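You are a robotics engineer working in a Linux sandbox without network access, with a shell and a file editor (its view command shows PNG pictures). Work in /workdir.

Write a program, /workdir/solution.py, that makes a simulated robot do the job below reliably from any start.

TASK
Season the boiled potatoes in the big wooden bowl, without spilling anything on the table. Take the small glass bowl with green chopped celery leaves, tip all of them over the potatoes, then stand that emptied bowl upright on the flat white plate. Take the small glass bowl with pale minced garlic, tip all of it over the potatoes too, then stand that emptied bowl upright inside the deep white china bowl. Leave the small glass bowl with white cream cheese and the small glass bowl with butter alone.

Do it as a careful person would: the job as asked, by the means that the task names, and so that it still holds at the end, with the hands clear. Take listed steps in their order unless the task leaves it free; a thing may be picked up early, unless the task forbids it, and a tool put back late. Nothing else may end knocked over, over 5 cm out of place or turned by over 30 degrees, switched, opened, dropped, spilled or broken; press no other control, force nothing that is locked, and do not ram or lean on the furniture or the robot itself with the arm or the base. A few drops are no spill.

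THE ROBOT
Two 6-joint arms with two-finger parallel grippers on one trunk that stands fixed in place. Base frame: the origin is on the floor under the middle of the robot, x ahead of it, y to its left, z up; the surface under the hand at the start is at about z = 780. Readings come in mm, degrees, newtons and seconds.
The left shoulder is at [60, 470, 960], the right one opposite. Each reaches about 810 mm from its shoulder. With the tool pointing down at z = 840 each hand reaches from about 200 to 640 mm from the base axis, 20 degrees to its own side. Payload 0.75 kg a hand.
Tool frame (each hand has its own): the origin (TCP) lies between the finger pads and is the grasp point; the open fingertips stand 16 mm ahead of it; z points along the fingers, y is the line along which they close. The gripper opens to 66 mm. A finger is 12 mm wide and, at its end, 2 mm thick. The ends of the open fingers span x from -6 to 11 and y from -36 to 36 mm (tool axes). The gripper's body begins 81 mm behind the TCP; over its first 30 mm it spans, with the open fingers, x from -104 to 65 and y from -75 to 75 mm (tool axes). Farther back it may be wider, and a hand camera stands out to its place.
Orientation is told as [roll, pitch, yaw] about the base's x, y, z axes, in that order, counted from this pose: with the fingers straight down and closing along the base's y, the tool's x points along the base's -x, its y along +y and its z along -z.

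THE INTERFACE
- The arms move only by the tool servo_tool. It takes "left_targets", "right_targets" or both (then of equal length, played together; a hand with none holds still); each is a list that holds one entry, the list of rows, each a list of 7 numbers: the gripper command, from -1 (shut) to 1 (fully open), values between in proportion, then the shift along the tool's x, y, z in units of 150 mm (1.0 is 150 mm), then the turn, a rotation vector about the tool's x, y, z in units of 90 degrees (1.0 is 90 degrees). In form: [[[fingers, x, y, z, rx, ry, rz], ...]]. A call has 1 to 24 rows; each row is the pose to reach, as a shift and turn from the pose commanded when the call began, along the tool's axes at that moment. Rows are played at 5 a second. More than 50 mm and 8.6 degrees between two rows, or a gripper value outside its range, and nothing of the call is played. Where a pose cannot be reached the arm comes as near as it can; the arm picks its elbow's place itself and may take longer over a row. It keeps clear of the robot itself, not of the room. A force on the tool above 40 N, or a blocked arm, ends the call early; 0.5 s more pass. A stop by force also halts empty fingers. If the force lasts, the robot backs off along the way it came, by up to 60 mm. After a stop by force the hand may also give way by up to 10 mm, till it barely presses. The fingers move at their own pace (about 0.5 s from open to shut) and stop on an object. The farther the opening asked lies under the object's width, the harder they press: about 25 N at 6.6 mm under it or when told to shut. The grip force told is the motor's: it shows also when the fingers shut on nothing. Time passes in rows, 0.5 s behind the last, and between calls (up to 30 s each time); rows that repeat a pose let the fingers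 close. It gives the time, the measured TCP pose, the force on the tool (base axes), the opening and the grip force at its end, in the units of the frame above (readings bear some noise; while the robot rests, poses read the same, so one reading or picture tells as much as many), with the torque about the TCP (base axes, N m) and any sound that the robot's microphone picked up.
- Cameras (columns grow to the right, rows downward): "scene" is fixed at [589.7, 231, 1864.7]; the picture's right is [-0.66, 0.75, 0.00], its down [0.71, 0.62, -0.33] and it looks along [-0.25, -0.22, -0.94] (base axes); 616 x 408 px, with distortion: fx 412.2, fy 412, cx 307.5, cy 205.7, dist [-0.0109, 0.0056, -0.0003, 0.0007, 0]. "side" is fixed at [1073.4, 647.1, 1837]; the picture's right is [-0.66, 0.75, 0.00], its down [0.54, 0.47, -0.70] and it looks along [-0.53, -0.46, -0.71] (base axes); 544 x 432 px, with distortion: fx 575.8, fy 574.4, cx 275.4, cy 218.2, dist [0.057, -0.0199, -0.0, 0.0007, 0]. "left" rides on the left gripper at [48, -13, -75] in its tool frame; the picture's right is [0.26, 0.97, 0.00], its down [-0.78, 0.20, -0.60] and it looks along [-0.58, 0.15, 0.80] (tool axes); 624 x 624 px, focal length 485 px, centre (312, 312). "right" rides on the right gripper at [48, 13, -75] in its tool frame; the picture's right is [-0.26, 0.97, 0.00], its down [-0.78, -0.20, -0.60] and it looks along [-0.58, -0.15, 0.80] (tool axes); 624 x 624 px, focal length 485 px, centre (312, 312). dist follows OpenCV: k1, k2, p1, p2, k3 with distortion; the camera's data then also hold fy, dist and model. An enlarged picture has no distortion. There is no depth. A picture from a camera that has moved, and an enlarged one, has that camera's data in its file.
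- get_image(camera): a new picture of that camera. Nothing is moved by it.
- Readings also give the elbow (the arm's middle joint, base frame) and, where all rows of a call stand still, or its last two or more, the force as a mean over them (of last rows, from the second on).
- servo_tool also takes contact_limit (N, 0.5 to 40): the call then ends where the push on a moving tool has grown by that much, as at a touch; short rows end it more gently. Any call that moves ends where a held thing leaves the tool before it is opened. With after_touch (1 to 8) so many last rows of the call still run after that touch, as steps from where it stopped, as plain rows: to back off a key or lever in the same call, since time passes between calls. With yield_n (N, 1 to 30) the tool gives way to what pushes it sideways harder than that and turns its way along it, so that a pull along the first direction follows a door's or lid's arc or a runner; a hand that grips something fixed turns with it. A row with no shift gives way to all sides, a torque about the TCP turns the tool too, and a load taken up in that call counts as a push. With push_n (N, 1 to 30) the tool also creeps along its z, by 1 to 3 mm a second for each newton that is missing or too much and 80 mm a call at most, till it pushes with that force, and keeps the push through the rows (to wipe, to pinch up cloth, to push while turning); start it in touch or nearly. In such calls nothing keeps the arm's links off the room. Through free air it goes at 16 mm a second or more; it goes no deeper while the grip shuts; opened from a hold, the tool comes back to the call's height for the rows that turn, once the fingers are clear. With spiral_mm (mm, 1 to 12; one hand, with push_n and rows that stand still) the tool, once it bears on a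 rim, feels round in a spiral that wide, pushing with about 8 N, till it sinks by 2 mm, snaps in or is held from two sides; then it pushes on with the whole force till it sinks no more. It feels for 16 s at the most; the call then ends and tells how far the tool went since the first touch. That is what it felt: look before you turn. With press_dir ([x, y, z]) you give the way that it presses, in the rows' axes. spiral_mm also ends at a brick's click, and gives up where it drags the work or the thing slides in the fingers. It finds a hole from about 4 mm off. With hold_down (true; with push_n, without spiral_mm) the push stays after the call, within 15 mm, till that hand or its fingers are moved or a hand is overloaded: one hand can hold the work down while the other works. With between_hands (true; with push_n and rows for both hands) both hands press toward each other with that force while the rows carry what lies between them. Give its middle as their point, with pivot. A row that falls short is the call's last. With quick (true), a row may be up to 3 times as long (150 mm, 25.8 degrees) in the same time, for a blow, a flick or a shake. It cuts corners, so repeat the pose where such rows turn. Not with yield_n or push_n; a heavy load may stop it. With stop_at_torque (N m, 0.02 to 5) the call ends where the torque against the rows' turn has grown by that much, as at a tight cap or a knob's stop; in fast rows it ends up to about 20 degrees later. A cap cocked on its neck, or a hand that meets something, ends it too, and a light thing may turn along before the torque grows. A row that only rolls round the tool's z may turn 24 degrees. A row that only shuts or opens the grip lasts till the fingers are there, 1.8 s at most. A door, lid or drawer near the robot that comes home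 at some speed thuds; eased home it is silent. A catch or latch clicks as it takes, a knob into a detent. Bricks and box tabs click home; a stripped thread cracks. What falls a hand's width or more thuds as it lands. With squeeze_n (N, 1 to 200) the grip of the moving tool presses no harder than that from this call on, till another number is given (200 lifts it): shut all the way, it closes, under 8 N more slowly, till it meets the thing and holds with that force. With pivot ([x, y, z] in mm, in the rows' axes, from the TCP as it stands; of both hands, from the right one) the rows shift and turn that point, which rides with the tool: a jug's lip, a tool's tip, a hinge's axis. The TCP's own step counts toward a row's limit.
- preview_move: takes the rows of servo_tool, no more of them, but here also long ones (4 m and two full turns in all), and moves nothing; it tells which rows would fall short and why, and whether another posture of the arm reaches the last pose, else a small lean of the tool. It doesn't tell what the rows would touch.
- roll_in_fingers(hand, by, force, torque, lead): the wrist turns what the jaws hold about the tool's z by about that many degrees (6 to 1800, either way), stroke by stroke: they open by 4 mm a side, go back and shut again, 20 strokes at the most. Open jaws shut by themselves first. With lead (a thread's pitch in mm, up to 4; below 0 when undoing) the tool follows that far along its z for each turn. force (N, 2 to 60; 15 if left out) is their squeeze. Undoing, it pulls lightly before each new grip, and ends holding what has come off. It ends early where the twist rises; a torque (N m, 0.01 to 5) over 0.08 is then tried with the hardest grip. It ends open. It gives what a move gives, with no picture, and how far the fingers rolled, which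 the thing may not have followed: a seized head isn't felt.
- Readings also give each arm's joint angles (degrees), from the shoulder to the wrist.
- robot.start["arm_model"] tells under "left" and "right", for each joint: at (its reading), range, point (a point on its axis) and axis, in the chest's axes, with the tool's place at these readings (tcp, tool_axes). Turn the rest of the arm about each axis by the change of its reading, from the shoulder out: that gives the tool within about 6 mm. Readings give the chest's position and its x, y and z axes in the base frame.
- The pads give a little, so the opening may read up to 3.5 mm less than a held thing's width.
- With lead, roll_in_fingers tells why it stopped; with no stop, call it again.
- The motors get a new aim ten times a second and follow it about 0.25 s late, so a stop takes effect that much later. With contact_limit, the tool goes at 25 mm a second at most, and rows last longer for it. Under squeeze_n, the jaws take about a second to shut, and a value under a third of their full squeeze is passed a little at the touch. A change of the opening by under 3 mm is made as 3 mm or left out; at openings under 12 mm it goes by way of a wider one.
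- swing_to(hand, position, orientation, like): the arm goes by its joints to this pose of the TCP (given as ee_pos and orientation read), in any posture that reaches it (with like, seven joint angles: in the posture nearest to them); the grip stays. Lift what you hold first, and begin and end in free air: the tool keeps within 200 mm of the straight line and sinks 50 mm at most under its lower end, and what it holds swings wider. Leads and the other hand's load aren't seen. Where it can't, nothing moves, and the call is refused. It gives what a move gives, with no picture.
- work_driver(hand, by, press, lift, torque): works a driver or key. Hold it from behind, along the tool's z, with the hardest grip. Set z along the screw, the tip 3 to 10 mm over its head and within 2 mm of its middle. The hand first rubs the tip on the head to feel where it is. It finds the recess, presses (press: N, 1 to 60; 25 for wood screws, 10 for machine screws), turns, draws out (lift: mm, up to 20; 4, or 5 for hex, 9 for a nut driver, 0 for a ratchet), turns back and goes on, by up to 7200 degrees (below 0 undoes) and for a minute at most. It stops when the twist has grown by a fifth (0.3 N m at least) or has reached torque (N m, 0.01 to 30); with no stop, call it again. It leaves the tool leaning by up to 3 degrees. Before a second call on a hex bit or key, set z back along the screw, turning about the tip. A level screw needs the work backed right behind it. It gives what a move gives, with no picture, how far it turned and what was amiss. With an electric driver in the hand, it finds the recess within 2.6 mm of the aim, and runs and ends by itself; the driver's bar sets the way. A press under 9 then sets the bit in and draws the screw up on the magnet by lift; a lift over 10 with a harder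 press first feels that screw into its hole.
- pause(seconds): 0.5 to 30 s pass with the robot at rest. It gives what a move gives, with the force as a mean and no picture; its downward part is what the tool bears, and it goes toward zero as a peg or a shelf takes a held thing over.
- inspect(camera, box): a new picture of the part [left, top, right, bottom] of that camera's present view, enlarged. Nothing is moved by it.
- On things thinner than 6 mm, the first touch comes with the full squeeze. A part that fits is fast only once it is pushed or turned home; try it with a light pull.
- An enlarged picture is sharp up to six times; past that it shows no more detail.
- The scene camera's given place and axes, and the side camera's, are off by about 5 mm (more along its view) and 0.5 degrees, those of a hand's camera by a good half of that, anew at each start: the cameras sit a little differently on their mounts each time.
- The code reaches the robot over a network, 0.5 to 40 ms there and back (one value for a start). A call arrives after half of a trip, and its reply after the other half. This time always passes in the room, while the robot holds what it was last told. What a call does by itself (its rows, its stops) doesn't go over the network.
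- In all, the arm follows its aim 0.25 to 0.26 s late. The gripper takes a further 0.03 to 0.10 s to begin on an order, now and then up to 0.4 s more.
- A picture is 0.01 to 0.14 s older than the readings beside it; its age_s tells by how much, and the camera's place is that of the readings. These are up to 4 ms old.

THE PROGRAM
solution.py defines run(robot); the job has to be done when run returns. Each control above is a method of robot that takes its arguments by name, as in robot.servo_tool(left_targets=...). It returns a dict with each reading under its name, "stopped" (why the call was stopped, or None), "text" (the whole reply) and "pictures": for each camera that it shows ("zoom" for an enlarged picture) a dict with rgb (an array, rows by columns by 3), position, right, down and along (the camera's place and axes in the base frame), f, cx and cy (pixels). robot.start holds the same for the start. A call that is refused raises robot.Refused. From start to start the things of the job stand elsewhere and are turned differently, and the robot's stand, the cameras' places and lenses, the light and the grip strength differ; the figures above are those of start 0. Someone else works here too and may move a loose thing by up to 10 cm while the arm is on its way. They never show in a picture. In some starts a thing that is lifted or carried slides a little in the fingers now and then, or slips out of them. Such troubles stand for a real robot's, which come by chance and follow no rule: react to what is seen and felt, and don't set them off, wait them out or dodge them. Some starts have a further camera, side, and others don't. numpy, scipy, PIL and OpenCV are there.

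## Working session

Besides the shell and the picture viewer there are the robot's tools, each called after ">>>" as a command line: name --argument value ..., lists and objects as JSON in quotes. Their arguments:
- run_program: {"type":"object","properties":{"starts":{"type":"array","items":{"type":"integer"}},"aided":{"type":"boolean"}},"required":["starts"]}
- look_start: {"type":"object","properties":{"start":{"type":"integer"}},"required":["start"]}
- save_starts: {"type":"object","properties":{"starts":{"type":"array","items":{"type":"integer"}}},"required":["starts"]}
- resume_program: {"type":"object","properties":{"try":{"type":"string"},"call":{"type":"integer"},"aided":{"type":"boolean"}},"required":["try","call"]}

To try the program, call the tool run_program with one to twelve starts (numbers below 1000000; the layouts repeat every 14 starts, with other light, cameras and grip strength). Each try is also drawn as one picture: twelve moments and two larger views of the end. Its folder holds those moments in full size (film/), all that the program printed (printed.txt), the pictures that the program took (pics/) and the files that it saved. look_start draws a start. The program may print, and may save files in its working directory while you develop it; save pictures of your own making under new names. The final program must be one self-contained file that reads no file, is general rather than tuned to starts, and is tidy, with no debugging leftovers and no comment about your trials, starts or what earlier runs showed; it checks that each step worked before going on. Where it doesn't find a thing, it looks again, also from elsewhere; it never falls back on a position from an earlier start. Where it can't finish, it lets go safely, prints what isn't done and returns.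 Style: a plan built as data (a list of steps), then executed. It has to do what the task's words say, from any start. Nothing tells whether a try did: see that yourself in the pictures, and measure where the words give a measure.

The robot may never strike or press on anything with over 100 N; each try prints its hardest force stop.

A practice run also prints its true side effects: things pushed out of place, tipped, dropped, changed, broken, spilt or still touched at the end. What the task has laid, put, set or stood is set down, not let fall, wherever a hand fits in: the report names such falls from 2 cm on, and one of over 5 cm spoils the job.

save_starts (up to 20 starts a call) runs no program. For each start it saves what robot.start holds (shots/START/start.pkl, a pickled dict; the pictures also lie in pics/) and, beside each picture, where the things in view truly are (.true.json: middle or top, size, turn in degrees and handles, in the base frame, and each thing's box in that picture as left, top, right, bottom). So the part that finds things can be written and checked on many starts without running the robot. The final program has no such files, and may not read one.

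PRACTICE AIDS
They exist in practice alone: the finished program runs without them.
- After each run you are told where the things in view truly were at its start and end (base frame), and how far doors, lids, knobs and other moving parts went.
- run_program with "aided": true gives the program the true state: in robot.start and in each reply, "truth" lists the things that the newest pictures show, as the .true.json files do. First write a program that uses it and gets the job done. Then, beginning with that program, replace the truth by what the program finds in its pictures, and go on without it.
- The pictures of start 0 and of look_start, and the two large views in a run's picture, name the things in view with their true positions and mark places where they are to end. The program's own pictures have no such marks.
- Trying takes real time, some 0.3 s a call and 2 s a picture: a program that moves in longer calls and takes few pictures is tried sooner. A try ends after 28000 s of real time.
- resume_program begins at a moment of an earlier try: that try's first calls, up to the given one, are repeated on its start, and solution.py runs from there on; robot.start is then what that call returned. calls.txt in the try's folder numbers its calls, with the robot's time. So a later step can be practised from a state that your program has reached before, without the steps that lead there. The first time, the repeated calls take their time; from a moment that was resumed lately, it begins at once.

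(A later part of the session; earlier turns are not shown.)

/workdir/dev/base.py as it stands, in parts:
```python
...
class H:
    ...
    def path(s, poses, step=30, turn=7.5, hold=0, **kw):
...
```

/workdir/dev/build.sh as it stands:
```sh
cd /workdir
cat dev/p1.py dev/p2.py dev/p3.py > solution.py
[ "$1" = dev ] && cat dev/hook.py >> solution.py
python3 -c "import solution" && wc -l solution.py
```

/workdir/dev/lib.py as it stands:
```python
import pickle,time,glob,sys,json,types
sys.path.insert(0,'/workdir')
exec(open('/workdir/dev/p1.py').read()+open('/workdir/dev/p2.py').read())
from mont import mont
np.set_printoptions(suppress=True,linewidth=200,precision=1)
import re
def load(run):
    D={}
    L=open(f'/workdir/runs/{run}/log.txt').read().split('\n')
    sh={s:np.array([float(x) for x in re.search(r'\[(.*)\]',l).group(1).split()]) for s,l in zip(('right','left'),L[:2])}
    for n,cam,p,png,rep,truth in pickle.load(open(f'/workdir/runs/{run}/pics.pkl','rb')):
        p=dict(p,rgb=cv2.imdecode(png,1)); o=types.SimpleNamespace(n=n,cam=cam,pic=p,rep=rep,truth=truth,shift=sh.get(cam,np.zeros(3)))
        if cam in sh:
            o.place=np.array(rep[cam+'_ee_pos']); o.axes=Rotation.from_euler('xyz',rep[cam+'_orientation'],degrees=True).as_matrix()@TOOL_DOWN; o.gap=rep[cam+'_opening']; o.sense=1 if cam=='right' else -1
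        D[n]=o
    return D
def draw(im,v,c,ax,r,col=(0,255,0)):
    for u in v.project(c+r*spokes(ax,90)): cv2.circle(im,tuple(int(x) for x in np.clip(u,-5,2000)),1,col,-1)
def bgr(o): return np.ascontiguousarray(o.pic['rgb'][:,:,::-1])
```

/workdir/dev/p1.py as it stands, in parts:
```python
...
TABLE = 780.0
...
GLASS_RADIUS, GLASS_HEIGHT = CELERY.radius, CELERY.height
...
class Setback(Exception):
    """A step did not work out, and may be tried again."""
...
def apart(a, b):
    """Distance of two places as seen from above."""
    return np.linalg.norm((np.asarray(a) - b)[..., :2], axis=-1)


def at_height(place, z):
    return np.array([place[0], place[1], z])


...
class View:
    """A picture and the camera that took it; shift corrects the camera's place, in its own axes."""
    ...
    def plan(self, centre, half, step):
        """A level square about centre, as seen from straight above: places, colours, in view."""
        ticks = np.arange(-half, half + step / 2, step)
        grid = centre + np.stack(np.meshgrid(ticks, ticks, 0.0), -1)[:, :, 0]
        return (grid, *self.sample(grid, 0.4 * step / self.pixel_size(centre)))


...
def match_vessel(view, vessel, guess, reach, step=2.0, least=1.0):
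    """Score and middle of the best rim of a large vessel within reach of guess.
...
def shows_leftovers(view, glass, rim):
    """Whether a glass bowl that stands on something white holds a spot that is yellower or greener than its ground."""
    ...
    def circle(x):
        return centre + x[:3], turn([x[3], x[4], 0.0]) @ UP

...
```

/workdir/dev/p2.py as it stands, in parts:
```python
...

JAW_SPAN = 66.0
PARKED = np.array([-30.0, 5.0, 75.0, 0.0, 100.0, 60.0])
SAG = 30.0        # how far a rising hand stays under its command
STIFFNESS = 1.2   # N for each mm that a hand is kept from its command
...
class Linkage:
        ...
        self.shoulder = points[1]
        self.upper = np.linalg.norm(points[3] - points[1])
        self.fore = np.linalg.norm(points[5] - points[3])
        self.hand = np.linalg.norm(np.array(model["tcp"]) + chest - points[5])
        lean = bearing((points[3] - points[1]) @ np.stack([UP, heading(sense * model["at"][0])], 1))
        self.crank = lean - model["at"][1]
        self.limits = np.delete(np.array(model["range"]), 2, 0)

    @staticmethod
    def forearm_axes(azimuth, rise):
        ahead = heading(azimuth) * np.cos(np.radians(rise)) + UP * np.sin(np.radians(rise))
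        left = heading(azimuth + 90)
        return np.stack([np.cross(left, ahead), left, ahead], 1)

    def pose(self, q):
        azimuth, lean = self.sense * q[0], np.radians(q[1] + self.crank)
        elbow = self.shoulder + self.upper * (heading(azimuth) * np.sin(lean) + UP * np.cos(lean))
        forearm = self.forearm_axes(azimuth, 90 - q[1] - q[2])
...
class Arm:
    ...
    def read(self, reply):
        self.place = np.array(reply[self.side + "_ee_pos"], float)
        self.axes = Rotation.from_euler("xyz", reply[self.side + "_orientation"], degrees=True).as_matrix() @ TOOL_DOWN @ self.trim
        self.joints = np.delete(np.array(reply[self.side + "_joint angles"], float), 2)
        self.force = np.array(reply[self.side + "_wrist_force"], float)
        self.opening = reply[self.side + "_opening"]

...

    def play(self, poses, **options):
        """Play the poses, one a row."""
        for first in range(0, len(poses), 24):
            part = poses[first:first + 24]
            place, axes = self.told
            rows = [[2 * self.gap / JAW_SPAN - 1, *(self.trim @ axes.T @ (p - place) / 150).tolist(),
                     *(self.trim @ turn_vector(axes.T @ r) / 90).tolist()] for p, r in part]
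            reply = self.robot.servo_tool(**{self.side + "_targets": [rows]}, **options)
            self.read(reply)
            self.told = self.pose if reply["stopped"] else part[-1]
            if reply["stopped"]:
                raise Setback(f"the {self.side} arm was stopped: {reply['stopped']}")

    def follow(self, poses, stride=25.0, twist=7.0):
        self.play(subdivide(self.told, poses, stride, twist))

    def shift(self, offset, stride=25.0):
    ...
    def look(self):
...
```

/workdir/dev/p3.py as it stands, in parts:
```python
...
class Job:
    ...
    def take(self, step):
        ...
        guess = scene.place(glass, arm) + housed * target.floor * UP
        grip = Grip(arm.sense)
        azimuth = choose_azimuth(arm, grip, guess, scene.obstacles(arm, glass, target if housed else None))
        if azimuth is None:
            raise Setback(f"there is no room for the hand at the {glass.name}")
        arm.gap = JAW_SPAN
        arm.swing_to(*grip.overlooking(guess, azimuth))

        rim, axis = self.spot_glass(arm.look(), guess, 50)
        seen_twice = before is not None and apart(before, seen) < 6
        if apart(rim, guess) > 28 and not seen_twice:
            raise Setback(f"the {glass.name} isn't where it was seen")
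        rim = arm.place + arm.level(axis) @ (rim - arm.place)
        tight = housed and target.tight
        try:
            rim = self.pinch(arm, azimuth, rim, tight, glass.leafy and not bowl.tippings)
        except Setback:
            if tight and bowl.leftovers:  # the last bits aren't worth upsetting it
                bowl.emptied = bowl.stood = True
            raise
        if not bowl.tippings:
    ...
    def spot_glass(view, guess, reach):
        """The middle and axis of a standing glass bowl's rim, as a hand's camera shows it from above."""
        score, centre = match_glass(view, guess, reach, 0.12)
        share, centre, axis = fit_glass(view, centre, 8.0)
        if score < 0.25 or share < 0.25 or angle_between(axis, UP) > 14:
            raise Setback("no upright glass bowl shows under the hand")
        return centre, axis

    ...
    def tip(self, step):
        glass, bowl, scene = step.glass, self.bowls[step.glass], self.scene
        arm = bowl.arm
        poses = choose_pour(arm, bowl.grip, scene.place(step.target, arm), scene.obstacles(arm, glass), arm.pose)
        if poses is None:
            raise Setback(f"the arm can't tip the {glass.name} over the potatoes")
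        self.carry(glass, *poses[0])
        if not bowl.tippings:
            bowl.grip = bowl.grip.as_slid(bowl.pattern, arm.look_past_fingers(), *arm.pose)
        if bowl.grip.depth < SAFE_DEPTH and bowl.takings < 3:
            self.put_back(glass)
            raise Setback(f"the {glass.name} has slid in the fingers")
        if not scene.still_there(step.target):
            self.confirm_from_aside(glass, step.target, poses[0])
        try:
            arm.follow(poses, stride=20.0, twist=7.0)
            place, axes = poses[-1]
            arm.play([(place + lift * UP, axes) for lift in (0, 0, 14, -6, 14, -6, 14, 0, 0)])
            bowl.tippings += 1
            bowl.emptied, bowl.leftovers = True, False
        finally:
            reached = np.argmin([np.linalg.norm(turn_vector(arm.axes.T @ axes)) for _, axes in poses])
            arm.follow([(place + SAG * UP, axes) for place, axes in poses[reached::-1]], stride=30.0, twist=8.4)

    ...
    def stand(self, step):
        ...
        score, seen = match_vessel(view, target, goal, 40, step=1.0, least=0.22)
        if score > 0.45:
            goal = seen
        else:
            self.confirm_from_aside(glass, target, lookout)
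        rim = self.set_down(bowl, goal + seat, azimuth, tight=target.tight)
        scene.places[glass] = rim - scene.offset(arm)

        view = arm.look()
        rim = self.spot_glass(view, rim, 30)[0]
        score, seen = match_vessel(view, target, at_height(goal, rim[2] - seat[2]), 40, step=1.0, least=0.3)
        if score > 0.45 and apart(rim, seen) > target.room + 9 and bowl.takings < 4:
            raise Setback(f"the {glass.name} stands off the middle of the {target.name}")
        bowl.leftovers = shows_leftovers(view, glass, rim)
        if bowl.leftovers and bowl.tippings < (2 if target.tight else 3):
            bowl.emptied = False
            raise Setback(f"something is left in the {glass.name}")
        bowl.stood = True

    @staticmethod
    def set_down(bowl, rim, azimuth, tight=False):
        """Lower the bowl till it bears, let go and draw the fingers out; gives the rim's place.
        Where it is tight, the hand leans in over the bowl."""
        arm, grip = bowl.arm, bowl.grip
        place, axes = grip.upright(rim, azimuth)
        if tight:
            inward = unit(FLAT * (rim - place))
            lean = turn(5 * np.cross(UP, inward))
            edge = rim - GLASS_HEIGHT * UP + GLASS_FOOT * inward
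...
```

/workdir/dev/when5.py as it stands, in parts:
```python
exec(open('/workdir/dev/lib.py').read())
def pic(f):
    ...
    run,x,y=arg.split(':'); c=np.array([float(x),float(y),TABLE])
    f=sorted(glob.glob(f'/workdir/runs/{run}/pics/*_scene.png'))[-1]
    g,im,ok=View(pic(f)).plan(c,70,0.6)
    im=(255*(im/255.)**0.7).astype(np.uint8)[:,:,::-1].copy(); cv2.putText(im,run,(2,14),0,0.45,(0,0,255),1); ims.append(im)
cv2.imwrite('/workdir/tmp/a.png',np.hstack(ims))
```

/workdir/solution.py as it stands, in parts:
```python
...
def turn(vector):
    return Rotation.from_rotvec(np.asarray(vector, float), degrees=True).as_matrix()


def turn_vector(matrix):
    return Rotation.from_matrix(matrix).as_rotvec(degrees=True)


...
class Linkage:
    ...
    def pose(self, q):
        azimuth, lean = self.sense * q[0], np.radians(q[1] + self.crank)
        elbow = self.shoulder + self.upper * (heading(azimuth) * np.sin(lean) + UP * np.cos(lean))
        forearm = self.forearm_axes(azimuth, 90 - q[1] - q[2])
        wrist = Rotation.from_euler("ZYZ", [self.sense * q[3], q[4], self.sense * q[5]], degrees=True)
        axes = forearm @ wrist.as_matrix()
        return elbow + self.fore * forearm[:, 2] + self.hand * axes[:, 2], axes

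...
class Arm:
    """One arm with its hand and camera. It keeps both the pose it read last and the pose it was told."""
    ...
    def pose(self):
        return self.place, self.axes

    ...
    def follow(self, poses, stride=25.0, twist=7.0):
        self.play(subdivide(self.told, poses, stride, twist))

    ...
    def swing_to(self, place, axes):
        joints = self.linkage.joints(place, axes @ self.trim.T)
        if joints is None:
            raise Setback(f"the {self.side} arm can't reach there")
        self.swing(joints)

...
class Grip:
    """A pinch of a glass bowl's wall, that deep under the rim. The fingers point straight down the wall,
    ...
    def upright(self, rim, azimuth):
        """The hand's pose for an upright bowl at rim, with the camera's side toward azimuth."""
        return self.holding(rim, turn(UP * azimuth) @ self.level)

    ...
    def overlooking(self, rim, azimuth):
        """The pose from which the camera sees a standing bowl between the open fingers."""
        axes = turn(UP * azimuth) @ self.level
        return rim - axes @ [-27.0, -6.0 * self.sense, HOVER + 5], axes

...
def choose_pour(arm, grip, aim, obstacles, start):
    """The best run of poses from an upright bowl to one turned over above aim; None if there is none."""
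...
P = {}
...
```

>>> run_program --starts '[114,115]' --aided true

```text
start 114: the program ran to its end; ended at 1321 s after 991 calls; force stops 0; side effects: none; picture: runs/087_start114/film.png
truly, at the start (base frame, mm): small glass bowl middle [550.0, -230.0, 801.0], turned -90.0 degrees; wooden bowl middle [530.0, 0.0, 822.0], turned -90.0 degrees; side plate middle [372.0, -261.0, 790.0], turned -89.0 degrees; small glass bowl middle [543.0, 277.0, 801.0], turned -84.0 degrees; serving dish middle [358.0, 255.0, 814.0], turned 161.0 degrees; serving spoon middle [434.0, -4.0, 845.0], turned -134.0 degrees; potato piece middle [457.0, 11.0, 798.0], turned -89.0 degrees; potato piece middle [481.0, -2.0, 815.0], turned -97.0 degrees; potato piece middle [471.0, 25.0, 795.0], turned -89.0 degrees; potato piece middle [473.0, -19.0, 798.0], turned -93.0 degrees; potato piece middle [520.0, 45.0, 814.0], turned -86.0 degrees; potato piece middle [502.0, 24.0, 797.0], turned -91.0 degrees; potato piece middle [513.0, 0.0, 811.0], turned -85.0 degrees; potato piece middle [509.0, -40.0, 814.0], turned -89.0 degrees; potato piece middle [534.0, 22.0, 809.0], turned -97.0 degrees; potato piece middle [528.0, 42.0, 796.0], turned -89.0 degrees
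truly, at the end (base frame, mm): small glass bowl middle [548.0, -234.0, 801.0], turned -38.0 degrees; wooden bowl middle [530.0, 0.0, 822.0], turned -90.0 degrees; side plate middle [372.0, -261.0, 790.0], turned -89.0 degrees; small glass bowl middle [543.0, 277.0, 801.0], turned -84.0 degrees; serving dish middle [358.0, 255.0, 814.0], turned 161.0 degrees; teaspoon middle [620.0, 700.0, 787.0], turned -78.0 degrees; dish cloth middle [601.0, -701.0, 769.0], its own corners [[434.0, -573.0, 769.0], [471.0, -857.0, 769.0], [759.0, -825.0, 769.0], [721.0, -540.0, 770.0]], 100% lying open

start 115: the program ran to its end; ended at 1421 s after 1095 calls; force stops 0; side effects: none; picture: runs/087_start115/film.png
truly, at the start (base frame, mm): small glass bowl middle [550.0, -230.0, 801.0], turned -90.0 degrees; wooden bowl middle [530.0, 0.0, 822.0], turned -90.0 degrees; side plate middle [395.0, -240.0, 790.0], turned -90.0 degrees; small glass bowl middle [545.0, 264.0, 801.0], turned 3.0 degrees; serving dish middle [366.0, 296.0, 814.0], turned -111.0 degrees; serving spoon middle [434.0, -4.0, 845.0], turned -134.0 degrees; potato piece middle [457.0, 11.0, 798.0], turned -89.0 degrees; potato piece middle [481.0, -2.0, 815.0], turned -97.0 degrees; potato piece middle [520.0, 45.0, 814.0], turned -86.0 degrees; potato piece middle [473.0, -19.0, 798.0], turned -93.0 degrees; potato piece middle [502.0, 24.0, 797.0], turned -91.0 degrees; potato piece middle [513.0, 0.0, 811.0], turned -85.0 degrees; potato piece middle [509.0, -40.0, 814.0], turned -89.0 degrees; potato piece middle [534.0, 22.0, 809.0], turned -97.0 degrees; dish cloth middle [601.0, -701.0, 769.0], its own corners [[434.0, -573.0, 769.0], [471.0, -857.0, 769.0], [759.0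, -825.0, 769.0], [721.0, -540.0, 770.0]], 100% lying open; potato piece middle [487.0, -59.0, 800.0], turned -90.0 degrees
truly, at the end (base frame, mm): small glass bowl middle [542.0, -234.0, 801.0], turned -115.0 degrees; wooden bowl middle [530.0, 0.0, 822.0], turned -90.0 degrees; side plate middle [394.0, -240.0, 790.0], turned -90.0 degrees; small glass bowl middle [545.0, 264.0, 801.0], turned 3.0 degrees; serving dish middle [366.0, 296.0, 814.0], turned -111.0 degrees; dish cloth middle [601.0, -701.0, 769.0], its own corners [[434.0, -573.0, 769.0], [471.0, -857.0, 769.0], [759.0, -825.0, 769.0], [721.0, -540.0, 770.0]], 100% lying open; teaspoon middle [620.0, 700.0, 787.0], turned -78.0 degrees
```

```bash
cd /workdir && cat > dev/benchv.py <<'E'
import sys,pickle,cv2,numpy as np,glob,collections
def norm(I):
    I=I.astype(np.float32); return I*140/np.median(I[I.sum(-1)>0].reshape(-1,3),0)
def green(I):
    t=np.log(cv2.GaussianBlur(I,(0,0),1.5)+6); y=t[...,1]-t[...,2]-np.maximum(t[...,0]-t[...,1],0)
    return y-cv2.GaussianBlur(y,(0,0),9)
tot=collections.defaultdict(list); ends=[]
for run in sys.argv[1:]:
    R=pickle.load(open(f'/workdir/runs/{run}/bench.pkl','rb')); I=[cv2.imdecode(r['im'],1) for r in R]; N=[norm(i) for i in I]; G=np.array([green(n) for n in N])
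    yy,xx=np.mgrid[:G.shape[1],:G.shape[2]]; far=np.hypot(xx-200,yy-320)>75
    ok=cv2.erode((I[0].sum(-1)>0).astype(np.uint8),np.ones((9,9)))>0
    brown=cv2.dilate(cv2.morphologyEx(((N[0][...,0]>1.5*N[0][...,2]+10)).astype(np.uint8),cv2.MORPH_OPEN,np.ones((7,7))),np.ones((9,9)))>0
    ok&=far&~brown&(np.hypot(xx-180,yy-550)>150)
    d=G[-1]-cv2.dilate(G[0],np.ones((3,3))).clip(0); n,lab,st,ce=cv2.connectedComponentsWithStats(((d>0.09)&ok).astype(np.uint8))
    im=(255*(I[-1]/255.)**0.75).astype(np.uint8)[:,:,::-1].copy(); ev=collections.Counter(); 
    for i in range(1,n):
        if st[i,4]<8: continue
        s=G[:,lab==i].mean(1); k=max(range(1,len(s)),key=lambda k:(s[k:].mean()-s[:k].mean())*np.sqrt(k*(len(s)-k)))
        if s[k:].mean()-s[:k].mean()<0.09: continue
        ev[k]+=1; cv2.circle(im,tuple(ce[i].astype(int).tolist()),12,(255,0,255),1); cv2.putText(im,f"{k}{R[k]['v']}",tuple((ce[i]+12).astype(int).tolist()),0,0.5,(0,0,255),1)
    for k,r in enumerate(R[1:],1):
        if 'd' in r: tot[r['v']].append((r['d0'],r['d'],ev[k]>0))
    print(run,len(R)-1,[(k,R[k]['v'],round(R[k].get('d0',99),1),round(R[k].get('d',99),1),c) for k,c in sorted(ev.items()) if c],collections.Counter(r['err'] for r in R if 'err' in r))
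    cv2.putText(im,run,(5,18),0,0.6,(0,0,255),2); ends.append(im[:480,60:])
for v,L in tot.items():
    L=np.array(L,float); print(v,len(L),'flicks',int(L[:,2].sum()),'d0 %.1f±%.1f d %.1f±%.1f'%(L[:,0].mean(),L[:,0].std(),L[:,1].mean(),L[:,1].std()))
while len(ends)%4 and len(ends)>4: ends.append(ends[0]*0)
cv2.imwrite('/workdir/tmp/a.png',np.vstack([np.hstack(ends[i:i+4]) for i in range(0,len(ends),4)]))
E
python3 dev/benchv.py 087_start114 087_start115
```

```text
087_start114 31 [(1, 'H7', np.float64(-0.0), np.float64(1.1), 1), (30, 'A', 99, 99, 1), (31, 'B', 99, 99, 3)] Counter({'row 24 steps farther than a row can; not': 3})
087_start115 32 [] Counter({'the right arm was stopped: stopped in ro': 1, 'lost': 1})
H7 14 flicks 1 d0 0.5±0.5 d 0.9±0.6
A 15 flicks 0 d0 0.5±1.0 d 7.0±2.2
B 15 flicks 0 d0 -0.0±1.0 d 7.6±2.6
H3 14 flicks 0 d0 0.2±0.8 d 4.0±2.0
```

View /workdir/tmp/a.png

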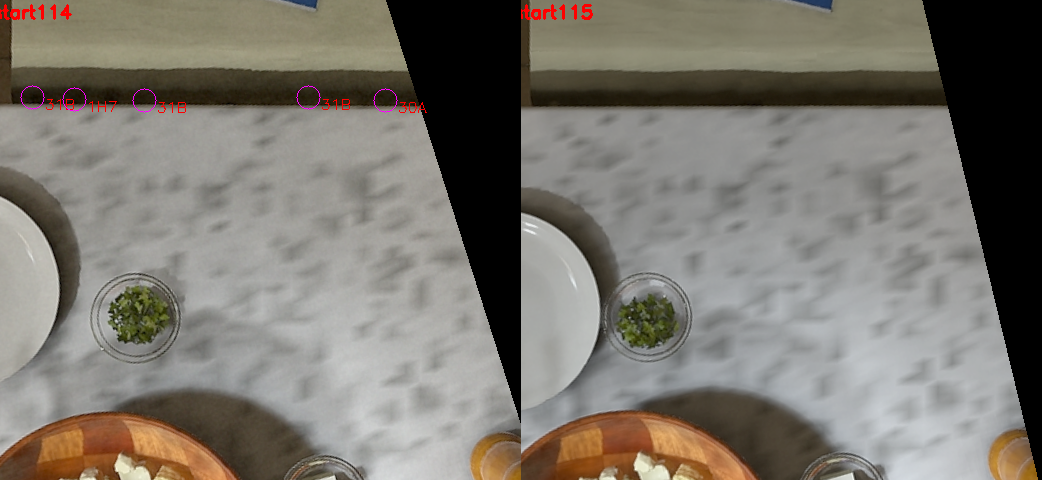

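```bash
cd /workdir && cp dev/final_081.py solution.py && cat > dev/rows.py <<'E'
import sys,pickle,glob; sys.path.insert(0,'/workdir')
import numpy as np, solution as S
np.set_printoptions(suppress=True,precision=1,linewidth=200)
st=pickle.load(open(sorted(glob.glob('/workdir/shots/*/start.pkl'))[0],'rb'))
class R:
    start=st
    def servo_tool(s,**k):
        rows=np.array(k['right_targets'][0]); v=np.vstack([np.zeros(3),rows[:,4:]*90])
        d=np.linalg.norm(np.diff(v,axis=0),axis=1); true=[np.linalg.norm(S.turn_vector(S.turn(a).T@S.turn(b))) for a,b in zip(v,v[1:])]
        s.log.append((len(rows),round(float(np.linalg.norm(v,axis=1).max())),round(float(d.max()),1),int(d.argmax())+1,round(float(max(true)),1))); return dict(st,stopped=None)
r=R(); arm=S.Arm(r,'right'); g=S.Grip(1)
for az in range(-80,-20,6):
    r.log=[]; arm.joints=S.PARKED+[1,1,1,0,0,0]; arm.told=arm.linkage.pose(S.PARKED)
    arm.swing_to(*g.overlooking(np.array([550,-230,821.]),az)); print(az,r.log)
for aim in ([480,0,864],[580,0,864],[580,50,864]):
    obs=np.array([[*aim[:2],149,864.]]); P=S.choose_pour(arm,g,np.array(aim,float),obs,g.upright(np.array([550,-230,821.]),-55))
    r.log=[]; arm.told=P[0]; arm.follow(P,20,7); arm.follow([(p+30*S.UP,a) for p,a in P[::-1]],30,8.4); print(r.log)
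E
python3 dev/rows.py; python3 - <<'E'
import pickle
for s in (114,115):
    R=pickle.load(open(f'/workdir/runs/087_start{s}/bench.pkl','rb')); print([(k,r['v'],round(float(r['d']),1) if 'd' in r else None,r.get('err')) for k,r in enumerate(R) if k and (k<3 or 'err' in r)])
E
```

```text
-80 [(24, 138, 6.6, 1, 6.6), (9, 52, 5.8, 9, 5.8)]
-74 [(24, 135, 6.5, 1, 6.5), (11, 61, 5.6, 11, 5.6)]
-68 [(24, 143, 8.0, 20, 8.0), (8, 59, 8.0, 6, 8.0)]
-62 [(24, 161, 8.0, 12, 8.0), (6, 46, 7.7, 6, 7.7)]
-56 [(24, 179, 352.5, 24, 8.0), (5, 33, 7.5, 1, 7.5)]
-50 [(24, 179, 352.7, 24, 7.9), (6, 39, 7.3, 1, 7.3)]
-44 [(24, 178, 7.8, 2, 7.8), (7, 48, 7.2, 1, 7.2)]
-38 [(24, 175, 7.6, 2, 7.6), (8, 56, 7.1, 1, 7.1)]
-32 [(24, 175, 7.6, 2, 7.6), (9, 63, 7.0, 1, 7.0)]
-26 [(24, 172, 7.5, 2, 7.5), (11, 71, 7.0, 1, 7.0)]
[(24, 121, 7.0, 17, 7.0), (24, 92, 5.2, 1, 5.2), (13, 55, 6.9, 13, 6.9), (24, 90, 8.7, 20, 8.2), (22, 134, 7.7, 18, 7.5)]
[(24, 106, 5.6, 9, 5.6), (24, 86, 3.9, 1, 3.9), (9, 55, 6.9, 9, 6.9), (24, 123, 8.7, 24, 8.1), (19, 95, 7.6, 19, 7.5)]
[(24, 106, 5.6, 9, 5.6), (24, 86, 3.9, 1, 3.9), (9, 55, 6.9, 9, 6.9), (24, 123, 8.7, 24, 8.1), (19, 95, 7.6, 19, 7.5)]
[(1, 'H7', 1.1, None), (2, 'A', 9.6, None), (29, 'H7', None, 'row 24 steps farther than a row can; not'), (30, 'A', None, 'row 24 steps farther than a row can; not'), (31, 'B', None, 'row 24 steps farther than a row can; not')]
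[(1, 'A', 8.6, None), (2, 'B', 9.4, None), (31, 'H3', None, 'the right arm was stopped: stopped in ro'), (32, 'H7', None, 'lost')]
```

```bash
cd /workdir && python3 - <<'E'
p=open('dev/p2.py').read()
old=p[p.index("    def play(self, poses, **options):"):p.index("    def follow(self")]
new='''    def play(self, poses, **options):
        """Play the poses, one a row. A new call begins where the rows' rotation vectors would lie too far apart."""
        while poses:
            place, axes = self.told
            rows = np.array([[2 * self.gap / JAW_SPAN - 1, *(self.trim @ axes.T @ (p - place) / 150),
                              *(self.trim @ turn_vector(axes.T @ r) / 90)] for p, r in poses[:MOST_ROWS]])
            leaps = 90 * np.linalg.norm(np.diff(rows[:, 4:], axis=0), axis=1) > MOST_TURN
            count = 1 + int(np.append(leaps, True).argmax())
            reply = self.robot.servo_tool(**{self.side + "_targets": [rows[:count].tolist()]}, **options)
            self.read(reply)
            if reply["stopped"]:
                self.told = self.pose
                raise Setback(f"the {self.side} arm was stopped: {reply['stopped']}")
            self.told, poses = poses[count - 1], poses[count:]

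'''
p=p.replace(old,new)
p=p.replace("JAW_SPAN = 66.0\n","JAW_SPAN = 66.0\nMOST_ROWS, MOST_TURN = 24, 8.5  # in a call, and between two rows\n")
open('dev/p2.py','w').write(p)

p=open('dev/p3.py').read()
p=p.replace("stride=30.0, twist=8.4)","stride=30.0, twist=8.0)")
old=p[p.index("        view = arm.look()\n        rim = self.spot_glass(view, rim, 30)[0]"):p.index("    @staticmethod\n    def set_down")]
new='''        view = arm.look()
        flaw = self.judge_stood(step, view, self.spot_glass(view, rim, 30)[0])
        if flaw:
            raise Setback(flaw)

    def judge_stood(self, step, view, rim):
        """Accept an upright bowl at its place, as the hand's camera shows it from above, or tell what has to be mended."""
        glass, target, bowl = step.glass, step.target, self.bowls[step.glass]
        around = at_height(rim, rim[2] + target.height - target.floor - GLASS_HEIGHT)
        score, seen = match_vessel(view, target, around, target.room + 35, step=1.0, least=0.3)
        if score > 0.45 and apart(rim, seen) > target.room + 9 and bowl.takings < 4:
            return f"the {glass.name} stands off the middle of the {target.name}"
        bowl.leftovers = shows_leftovers(view, glass, rim)
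        if bowl.leftovers and bowl.tippings < (2 if target.tight else 3):
            bowl.emptied = False
            return f"something is left in the {glass.name}"
        bowl.stood = True
        return None

'''
p=p.replace(old,new)
old='''        rim, axis = self.spot_glass(arm.look(), guess, 50)
        seen_twice = before is not None and apart(before, seen) < 6
        if apart(rim, guess) > 28 and not seen_twice:
            raise Setback(f"the {glass.name} isn't where it was seen")
'''
new='''        view = arm.look()
        rim, axis = self.spot_glass(view, guess, 50)
        seen_twice = before is not None and apart(before, seen) < 6
        if apart(rim, guess) > 28 and not seen_twice:
            raise Setback(f"the {glass.name} isn't where it was seen")
        if housed and bowl.emptied and not self.judge_stood(step, view, rim):
            return
'''
assert old in p
p=p.replace(old,new)
open('dev/p3.py','w').write(p)
E
sh dev/build.sh && python3 dev/rows.py | cut -c1-200; cat dev/fault.py | cut -c1-200
python3 - <<'E'
import json,glob,numpy as np
for r in sorted(glob.glob('/workdir/runs/078_*')+glob.glob('/workdir/runs/081_*')):
    F=sorted(glob.glob(r+'/pics/*_right.json'))[1:]; Z=[json.load(open(f))['position'][2] for f in F[:5]]
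    print(r[-3:],'%.0f'%min(Z),end='; ')
E
```

```text
1143 solution.py
-80 [(24, 138, 6.6, 1, 6.6), (9, 52, 5.8, 9, 5.8)]
-74 [(24, 135, 6.5, 1, 6.5), (11, 61, 5.6, 11, 5.6)]
-68 [(24, 143, 8.0, 20, 8.0), (8, 59, 8.0, 6, 8.0)]
-62 [(24, 161, 8.0, 12, 8.0), (6, 46, 7.7, 6, 7.7)]
-56 [(23, 174, 8.0, 3, 8.0), (6, 40, 7.5, 1, 7.5)]
-50 [(23, 173, 7.9, 2, 7.9), (7, 46, 7.4, 1, 7.4)]
-44 [(24, 178, 7.8, 2, 7.8), (7, 48, 7.2, 1, 7.2)]
-38 [(24, 175, 7.6, 2, 7.6), (8, 56, 7.1, 1, 7.1)]
-32 [(24, 175, 7.6, 2, 7.6), (9, 63, 7.0, 1, 7.0)]
-26 [(24, 172, 7.5, 2, 7.5), (11, 71, 7.0, 1, 7.0)]
[(24, 121, 7.0, 17, 7.0), (24, 92, 5.2, 1, 5.2), (13, 55, 6.9, 13, 6.9), (19, 76, 8.3, 19, 7.9), (24, 138, 8.2, 1, 8.2), (3, 17, 7.0, 1, 7.0)]
[(24, 106, 5.6, 9, 5.6), (24, 86, 3.9, 1, 3.9), (9, 55, 6.9, 9, 6.9), (23, 117, 8.2, 23, 7.8), (20, 102, 8.1, 1, 8.1)]
[(24, 106, 5.6, 9, 5.6), (24, 86, 3.9, 1, 3.9), (9, 55, 6.9, 9, 6.9), (23, 117, 8.2, 23, 7.8), (20, 102, 8.1, 1, 8.1)]

_V=open('/workdir/tmp/variants').read().split()
_F={}
_run2=run
def run(robot):
    V=open('/workdir/tmp/variants').read().split(); open('/workdir/tmp/variants','w').write(' '.join(V[1:])); print('FAULT',V[0])
    _F.clear()
    for f in V[0].split('+'):
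        k,*a=f.split(':'); _F[k]=np.array([float(x) for x in a]+[0.0])
    _run2(robot)
_ff=Scene.find_filled
def _ff2(self,glass,hint):
    _ff(self,glass,hint); k=glass.name.split()[0]
    if k in _F: self.places[glass]=self.places[glass]+_F.pop(k)
Scene.find_filled=_ff2
_tk=Job.take
def _tk2(self,step):
    _tk(self,step); g=step.glass.name[0]; arm=self.bowls[step.glass].arm
    for k,v in (('wood'+g,WOOD),('target'+g,step.target)):
        if k in _F: self.scene.places[v]=self.scene.places[v]+_F.pop(k)
    if 'slip'+g in _F:
        arm.shift(_F.pop('slip'+g)[0]*UP,10.0); arm.set_jaws(14.0); arm.shift(40*UP); arm.shut_jaws()
Job.take=_tk2
_lk=Scene.look
def _lk2(self,camera):
    v=_lk(self,camera)
    if 'blind' in _F and (camera=='scene' or _F['blind'][0]): v.rgb[:]=90
    return v
Scene.look=_lk2
_en=Scene.enlarge
def _en2(self,camera,*a):
    v=_en(self,camera,*a)
    if 'blind' in _F and (camera=='scene' or _F['blind'][0]): v.rgb[:]=90
    return v
Scene.enlarge=_en2
_st=Job.stand
def _st2(self,step):
    if 'nostand' in _F: raise Setback('injected')
    _st(self,step)
Job.stand=_st2
100 874; 101 879; 102 874; 103 871; 104 878; 105 876; 106 878; 107 880; 108 877; 109 876; 110 872; 111 876; 112 879; 113 876; 114 874; 115 876; 116 875; 117 875; 118 878; 119 876; 120 877; 121 875; 122 874; 123 874; 
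```

```bash
cd /workdir && cat > solution.py <<'E'
import numpy as np, cv2
from scipy.spatial.transform import Rotation
def run(robot):
    V=open('/workdir/tmp/variants').read().split(); open('/workdir/tmp/variants','w').write(' '.join(V[1:])); print(V[0])
    A=Rotation.from_euler('xyz',robot.start['right_orientation'],degrees=True).as_matrix()@np.diag([-1.,1,-1]); out=[]
    for v in V[0].split(','):
        if v[0]=='s': r=robot.servo_tool(right_targets=[[[-1,0,0,0,0,0,0]]*7],squeeze_n=float(v[1:]))
        else:
            h,n=map(int,v[1:].split('/')); r=robot.servo_tool(right_targets=[[[-1,*(A.T@[0,0,h*(i+1)/n/150]).tolist(),0,0,0] for i in range(n)]])
        p=robot.get_image(camera='scene'); T=[(t['centre'][2],t['tilt']) for t in robot.get_image(camera='right')['truth'] if t['name']=='small glass bowl'][:1]
        out.append(f"{v}: gap {r['right_opening']} f {r['right_grasp_force']} z {r['right_ee_pos'][2]} {T}")
    print(' | '.join(out))
E
echo "s4,s6,s9,s12,s16,u50/12,u100/4 s7,s16,u150/6 u50/12,u100/4 u150/6" > tmp/variants
cat > dev/when6.py <<'E'
exec(open('/workdir/dev/lib.py').read())
def pic(f):
    j=json.load(open(f[:-4]+'.json')); j['rgb']=cv2.imread(f)[:,:,::-1]
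    return j
ims=[]
for arg in sys.argv[1:]:
    run,x,y=arg.split(':'); c=np.array([float(x),float(y),TABLE])
    f=sorted(glob.glob(f'/workdir/runs/{run}/pics/*_scene.png'))[-1]
    g,im,ok=View(pic(f)).plan(c,190,1.0)
    im=(255*(im/255.)**0.7).astype(np.uint8)[:,:,::-1].copy(); cv2.putText(im,run,(2,14),0,0.45,(0,0,255),1); ims.append(im)
cv2.imwrite('/workdir/tmp/a.png',np.hstack(ims))
E
```

```text
(no output)
```

>>> resume_program --try "081_start123" --call 20 --aided true

```text
start 123: the program ran to its end; ended at 46 s after 21 calls; force stops 0; side effects: herb bowl is still touched; picture: runs/088_start123/film.png
truly, at the start (base frame, mm): small glass bowl middle [600.0, -180.0, 801.0], turned -90.0 degrees; wooden bowl middle [580.0, 50.0, 822.0], turned -90.0 degrees; side plate middle [445.0, -190.0, 790.0], turned -90.0 degrees; small glass bowl middle [590.0, 359.0, 801.0], turned -176.0 degrees; serving dish middle [428.0, 317.0, 814.0], turned -56.0 degrees; serving spoon middle [484.0, 46.0, 845.0], turned -134.0 degrees; potato piece middle [507.0, 61.0, 798.0], turned -89.0 degrees; potato piece middle [531.0, 47.0, 815.0], turned -97.0 degrees; potato piece middle [521.0, 75.0, 795.0], turned -89.0 degrees; potato piece middle [537.0, -10.0, 800.0], turned -90.0 degrees; potato piece middle [523.0, 30.0, 798.0], turned -93.0 degrees; potato piece middle [554.0, -25.0, 801.0], turned -92.0 degrees; potato piece middle [559.0, 10.0, 814.0], turned -89.0 degrees; potato piece middle [570.0, 95.0, 814.0], turned -86.0 degrees; potato piece middle [544.0, 12.0, 794.0], turned -98.0 degrees; potato piece middle [552.0, 74.0, 797.0], turned -91.0 degrees
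truly, at the end (base frame, mm): small glass bowl middle [594.0, -176.0, 918.0], turned -88.0 degrees; wooden bowl middle [580.0, 50.0, 822.0], turned -90.0 degrees; side plate middle [445.0, -190.0, 790.0], turned -90.0 degrees; small glass bowl middle [590.0, 359.0, 801.0], turned -176.0 degrees; serving dish middle [428.0, 317.0, 814.0], turned -56.0 degrees; potato piece middle [589.0, -43.0, 807.0], turned -90.0 degrees; potato piece middle [598.0, -31.0, 802.0], turned -95.0 degrees; potato piece middle [554.0, -25.0, 801.0], turned -92.0 degrees; potato piece middle [581.0, -11.0, 814.0], turned -83.0 degrees; potato piece middle [606.0, -9.0, 816.0], turned -80.0 degrees; potato piece middle [637.0, -18.0, 812.0], turned -89.0 degrees; potato piece middle [570.0, -16.0, 793.0], turned -90.0 degrees; potato piece middle [537.0, -10.0, 800.0], turned -90.0 degrees; potato piece middle [619.0, -18.0, 796.0], turned -100.0 degrees; potato piece middle [559.0, 10.0, 814.0], turned -89.0 degrees; potato piece middle [590.0, 12.0, 814.0], turned -91.0 degrees
s4,s6,s9,s12,s16,u50/12,u100/4
s4: gap 3.8 f 2.7 z 807.1 [(803.0, 5)] | s6: gap 3.3 f 5.4 z 807.1 [(802.0, 4)] | s9: gap 2.9 f 8.5 z 807.4 [(802.0, 2)] | s12: gap 2.7 f 13.2 z 807.6 [(801.0, 2)] | s16: gap 2.5 f 16.6 z 807.7 [(801.0, 2)] | u50/12: gap 2.5 f 15.2 z 825.8 [(816.0, 3)] | u100/4: gap 2.5 f 16.2 z 926.1 [(917.0, 3)]
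```

>>> resume_program --try "081_start123" --call 20 --aided true

```text
start 123: the program ran to its end; ended at 37 s after 9 calls; force stops 0; side effects: herb bowl is still touched; picture: runs/089_start123/film.png
truly, at the start (base frame, mm): small glass bowl middle [600.0, -180.0, 801.0], turned -90.0 degrees; wooden bowl middle [580.0, 50.0, 822.0], turned -90.0 degrees; side plate middle [445.0, -190.0, 790.0], turned -90.0 degrees; small glass bowl middle [590.0, 359.0, 801.0], turned -176.0 degrees; serving dish middle [428.0, 317.0, 814.0], turned -56.0 degrees; serving spoon middle [484.0, 46.0, 845.0], turned -134.0 degrees; potato piece middle [507.0, 61.0, 798.0], turned -89.0 degrees; potato piece middle [531.0, 47.0, 815.0], turned -97.0 degrees; potato piece middle [521.0, 75.0, 795.0], turned -89.0 degrees; potato piece middle [537.0, -10.0, 800.0], turned -90.0 degrees; potato piece middle [523.0, 30.0, 798.0], turned -93.0 degrees; potato piece middle [554.0, -25.0, 801.0], turned -92.0 degrees; potato piece middle [559.0, 10.0, 814.0], turned -89.0 degrees; potato piece middle [570.0, 95.0, 814.0], turned -86.0 degrees; potato piece middle [544.0, 12.0, 794.0], turned -98.0 degrees; potato piece middle [552.0, 74.0, 797.0], turned -91.0 degrees
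truly, at the end (base frame, mm): small glass bowl middle [596.0, -177.0, 916.0], turned -88.0 degrees; wooden bowl middle [580.0, 50.0, 822.0], turned -90.0 degrees; side plate middle [445.0, -190.0, 790.0], turned -90.0 degrees; small glass bowl middle [590.0, 359.0, 801.0], turned -176.0 degrees; serving dish middle [428.0, 317.0, 814.0], turned -56.0 degrees; potato piece middle [589.0, -43.0, 807.0], turned -90.0 degrees; potato piece middle [598.0, -31.0, 802.0], turned -95.0 degrees; potato piece middle [554.0, -25.0, 801.0], turned -92.0 degrees; potato piece middle [581.0, -11.0, 814.0], turned -83.0 degrees; potato piece middle [606.0, -9.0, 816.0], turned -80.0 degrees; potato piece middle [637.0, -18.0, 812.0], turned -89.0 degrees; potato piece middle [570.0, -16.0, 793.0], turned -90.0 degrees; potato piece middle [537.0, -10.0, 800.0], turned -90.0 degrees; potato piece middle [619.0, -18.0, 796.0], turned -100.0 degrees; potato piece middle [559.0, 10.0, 814.0], turned -89.0 degrees; potato piece middle [590.0, 12.0, 814.0], turned -91.0 degrees
s7,s16,u150/6
s7: gap 3.4 f 4.9 z 807.4 [(802.0, 4)] | s16: gap 2.5 f 14.2 z 807.8 [(801.0, 2)] | u150/6: gap 2.5 f 13.3 z 924.9 [(916.0, 3)]
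```

>>> resume_program --try "081_start115" --call 21 --aided true

```text
start 115: the program ran to its end; ended at 35 s after 6 calls; force stops 0; side effects: herb bowl is still touched; picture: runs/090_start115/film.png
truly, at the start (base frame, mm): small glass bowl middle [550.0, -230.0, 801.0], turned -90.0 degrees; wooden bowl middle [530.0, 0.0, 822.0], turned -90.0 degrees; side plate middle [395.0, -240.0, 790.0], turned -90.0 degrees; small glass bowl middle [545.0, 264.0, 801.0], turned 3.0 degrees; serving dish middle [366.0, 296.0, 814.0], turned -111.0 degrees; serving spoon middle [434.0, -4.0, 845.0], turned -134.0 degrees; potato piece middle [457.0, 11.0, 798.0], turned -89.0 degrees; potato piece middle [481.0, -2.0, 815.0], turned -97.0 degrees; potato piece middle [520.0, 45.0, 814.0], turned -86.0 degrees; potato piece middle [473.0, -19.0, 798.0], turned -93.0 degrees; potato piece middle [502.0, 24.0, 797.0], turned -91.0 degrees; potato piece middle [513.0, 0.0, 811.0], turned -85.0 degrees; potato piece middle [509.0, -40.0, 814.0], turned -89.0 degrees; potato piece middle [534.0, 22.0, 809.0], turned -97.0 degrees; dish cloth middle [601.0, -701.0, 769.0], its own corners [[434.0, -573.0, 769.0], [471.0, -857.0, 769.0], [759.0, -825.0, 769.0], [721.0, -540.0, 770.0]], 100% lying open; potato piece middle [487.0, -59.0, 800.0], turned -90.0 degrees
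truly, at the end (base frame, mm): small glass bowl middle [548.0, -229.0, 913.0], turned -91.0 degrees; wooden bowl middle [530.0, 0.0, 822.0], turned -90.0 degrees; side plate middle [395.0, -240.0, 790.0], turned -90.0 degrees; small glass bowl middle [545.0, 264.0, 801.0], turned 3.0 degrees; serving dish middle [366.0, 296.0, 814.0], turned -111.0 degrees; potato piece middle [539.0, -93.0, 807.0], turned -90.0 degrees; potato piece middle [548.0, -81.0, 802.0], turned -95.0 degrees; potato piece middle [504.0, -75.0, 801.0], turned -92.0 degrees; potato piece middle [531.0, -61.0, 814.0], turned -83.0 degrees; potato piece middle [556.0, -59.0, 816.0], turned -80.0 degrees; potato piece middle [587.0, -68.0, 812.0], turned -89.0 degrees; potato piece middle [520.0, -66.0, 793.0], turned -90.0 degrees; potato piece middle [487.0, -59.0, 800.0], turned -90.0 degrees; potato piece middle [509.0, -40.0, 814.0], turned -89.0 degrees; potato piece middle [540.0, -38.0, 814.0], turned -91.0 degrees; potato piece middle [584.0, -48.0, 797.0], turned -70.0 degrees
u50/12,u100/4
u50/12: gap 2.7 f 14.0 z 829.0 [(819.0, 3)] | u100/4: gap 2.7 f 14.2 z 927.3 [(913.0, 3)]
```

>>> resume_program --try "081_start115" --call 21 --aided true

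```text
start 115: the program ran to its end; ended at 32 s after 3 calls; force stops 0; side effects: herb bowl is still touched; picture: runs/091_start115/film.png
truly, at the start (base frame, mm): small glass bowl middle [550.0, -230.0, 801.0], turned -90.0 degrees; wooden bowl middle [530.0, 0.0, 822.0], turned -90.0 degrees; side plate middle [395.0, -240.0, 790.0], turned -90.0 degrees; small glass bowl middle [545.0, 264.0, 801.0], turned 3.0 degrees; serving dish middle [366.0, 296.0, 814.0], turned -111.0 degrees; serving spoon middle [434.0, -4.0, 845.0], turned -134.0 degrees; potato piece middle [457.0, 11.0, 798.0], turned -89.0 degrees; potato piece middle [481.0, -2.0, 815.0], turned -97.0 degrees; potato piece middle [520.0, 45.0, 814.0], turned -86.0 degrees; potato piece middle [473.0, -19.0, 798.0], turned -93.0 degrees; potato piece middle [502.0, 24.0, 797.0], turned -91.0 degrees; potato piece middle [513.0, 0.0, 811.0], turned -85.0 degrees; potato piece middle [509.0, -40.0, 814.0], turned -89.0 degrees; potato piece middle [534.0, 22.0, 809.0], turned -97.0 degrees; dish cloth middle [601.0, -701.0, 769.0], its own corners [[434.0, -573.0, 769.0], [471.0, -857.0, 769.0], [759.0, -825.0, 769.0], [721.0, -540.0, 770.0]], 100% lying open; potato piece middle [487.0, -59.0, 800.0], turned -90.0 degrees
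truly, at the end (base frame, mm): small glass bowl middle [545.0, -231.0, 917.0], turned -91.0 degrees; wooden bowl middle [530.0, 0.0, 822.0], turned -90.0 degrees; side plate middle [395.0, -240.0, 790.0], turned -90.0 degrees; small glass bowl middle [545.0, 264.0, 801.0], turned 3.0 degrees; serving dish middle [366.0, 296.0, 814.0], turned -111.0 degrees; potato piece middle [539.0, -93.0, 807.0], turned -90.0 degrees; potato piece middle [548.0, -81.0, 802.0], turned -95.0 degrees; potato piece middle [504.0, -75.0, 801.0], turned -92.0 degrees; potato piece middle [531.0, -61.0, 814.0], turned -83.0 degrees; potato piece middle [556.0, -59.0, 816.0], turned -80.0 degrees; potato piece middle [587.0, -68.0, 812.0], turned -89.0 degrees; potato piece middle [520.0, -66.0, 793.0], turned -90.0 degrees; potato piece middle [487.0, -59.0, 800.0], turned -90.0 degrees; potato piece middle [509.0, -40.0, 814.0], turned -89.0 degrees; potato piece middle [540.0, -38.0, 814.0], turned -91.0 degrees; potato piece middle [494.0, -38.0, 794.0], turned -98.0 degrees
u150/6
u150/6: gap 2.7 f 14.0 z 927.0 [(917.0, 3)]
```

```bash
cd /workdir && cp dev/final_081.py solution.py && python3 dev/when6.py 088_start123:750:-190 089_start123:750:-190 090_start115:700:-240 091_start115:700:-240
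```

```text
(no output)
```

View /workdir/tmp/a.png

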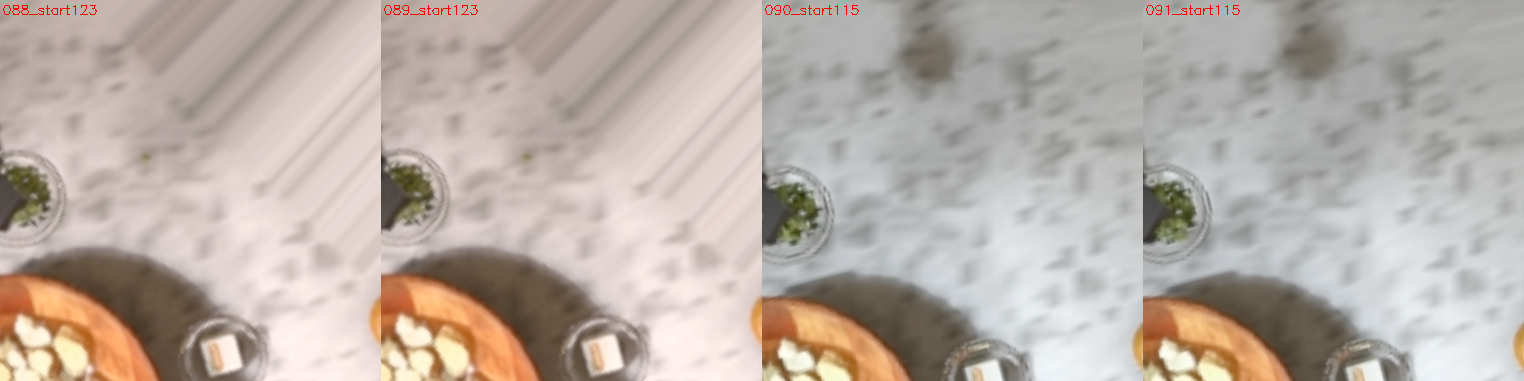

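```bash
cd /workdir && cat dev/dep2.py | cut -c1-200; for r in runs/080_* runs/077_*; do awk -v n=${r:5} '/== take take the celery/{f=1} /== tip/{if(f&&!d){d=1}} f&&!d&&/fit_glass/{g=$5} f&&!d&&/^  #[0-9]+ r n/{a=b;b=c;c=e;e=$0} /grip .* ->/&&!p{p=1; split(a,A,/[][]/); split(b,B,/[][]/); split(c,C,/[][]/); split(e,E,/[][]/); split(A[2],x," "); split(B[2],y," "); split(C[2],z," "); split(E[2],w," "); print n, "rim",g, "z:",x[3],y[3],z[3],w[3],"depth",$2,$4}' $r/log.txt; done
```

```text
import re,sys,numpy as np
RES=[]
for run in sys.argv[1:]:
    L=open(f'/workdir/runs/{run}/log.txt').read().split('\n'); out=[]; gap=66; cur=None; prev=None; pend=False; mode=''; rs=[]
    for l in L:
        if l.startswith('=='): mode=l.split()[1]
        m=re.match(r'\s+#(\d+) ([lr]) n(\d+) \[([^\]]*)\].*gap ([\d.-]+).*res ([\d.-]+)',l)
        if m:
            z=float(m.group(4).split()[2]); g=float(m.group(5))
            if mode=='take' and 12<g<40: RES.append((float(m.group(6)),run,m.group(1)))
            if g>10 and gap<5.5 and cur: pend=prev
            gap=g; prev=z
        m=re.match(r'\s+grip ([\d.-]+) -> ([\d.-]+)(.*)',l)
        if m:
            if cur: out.append(cur+' regrip')
            cur='%.0f>%.0f%s'%(float(m.group(1)),float(m.group(2)),'?' if 'no' in m.group(3) else ''); pend=False
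        m=re.match(r'\s+fit_glass\s+[\d.]+ \[([^\]]*)\]',l)
        if m and pend and cur:
            out.append(cur+('>%.0f'%(float(m.group(1).split()[2])-pend) if mode=='stand' else ' regrip')); pend=False; cur=None
    print(run[:3],run[9:],' | '.join(out),end=' ;  ')
print(); print(sorted(RES)[-8:],len(RES))
080_start104 rim -176.2 z: 821.5 817.8 810.6 812. depth 8.6 4.6
080_start105 rim -236.2 z: 821. 819.2 811.8 812. depth 9.1 3.1
080_start106 rim -171.1 z: 820.6 817.1 812.6 812.6 depth 7.9 5.9
080_start108 rim -231.6 z: 822.9 820.2 815.9 815.6 depth 7.0 7.0
080_start109 rim -182.4 z: 816.5 815.7 807.9 808.7 depth 8.7 6.7
080_start111 rim -178.3 z: 818.7 814.3 808.1 809.2 depth 8.0 2.0
077_start44 rim -227.6 z: 816.3 813.7 806.8 807.6 depth 8.5 6.5
077_start46 rim -230.5 z: 816.9 812.7 806.7 807.7 depth 9.5 7.5
077_start53 rim -176.6 z: 818.1 816.4 809.4 809.8 depth 8.5 6.5
077_start59 rim -223.4 z: 819.6 814.3 808.5 809.5 depth 8.9 -5.1
077_start60 rim -230.7 z: 818.4 816.8 808.4 810.2 depth 8.8 4.8
077_start82 rim -234. z: 820. 817.6 811.1 811.7 depth 9.3 5.3
077_start90 rim -175.1 z: 819.3 817.1 809. 810.1 depth 9.1 1.1
077_start91 rim -232.6 z: 823. 818.2 813.9 813.6 depth 7.5 1.5
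077_start92 rim -170.8 z: 821. 818.8 813.2 813.5 depth 7.6 5.6
077_start93 rim -232.7 z: 820.7 820.1 810.9 811.6 depth 9.4 5.4
077_start94 rim -235.8 z: 824.4 820.1 813.9 814.7 depth 8.0 8.0
077_start95 rim -176.9 z: 818.4 814.9 810.1 810.2 depth 7.6 5.6
```

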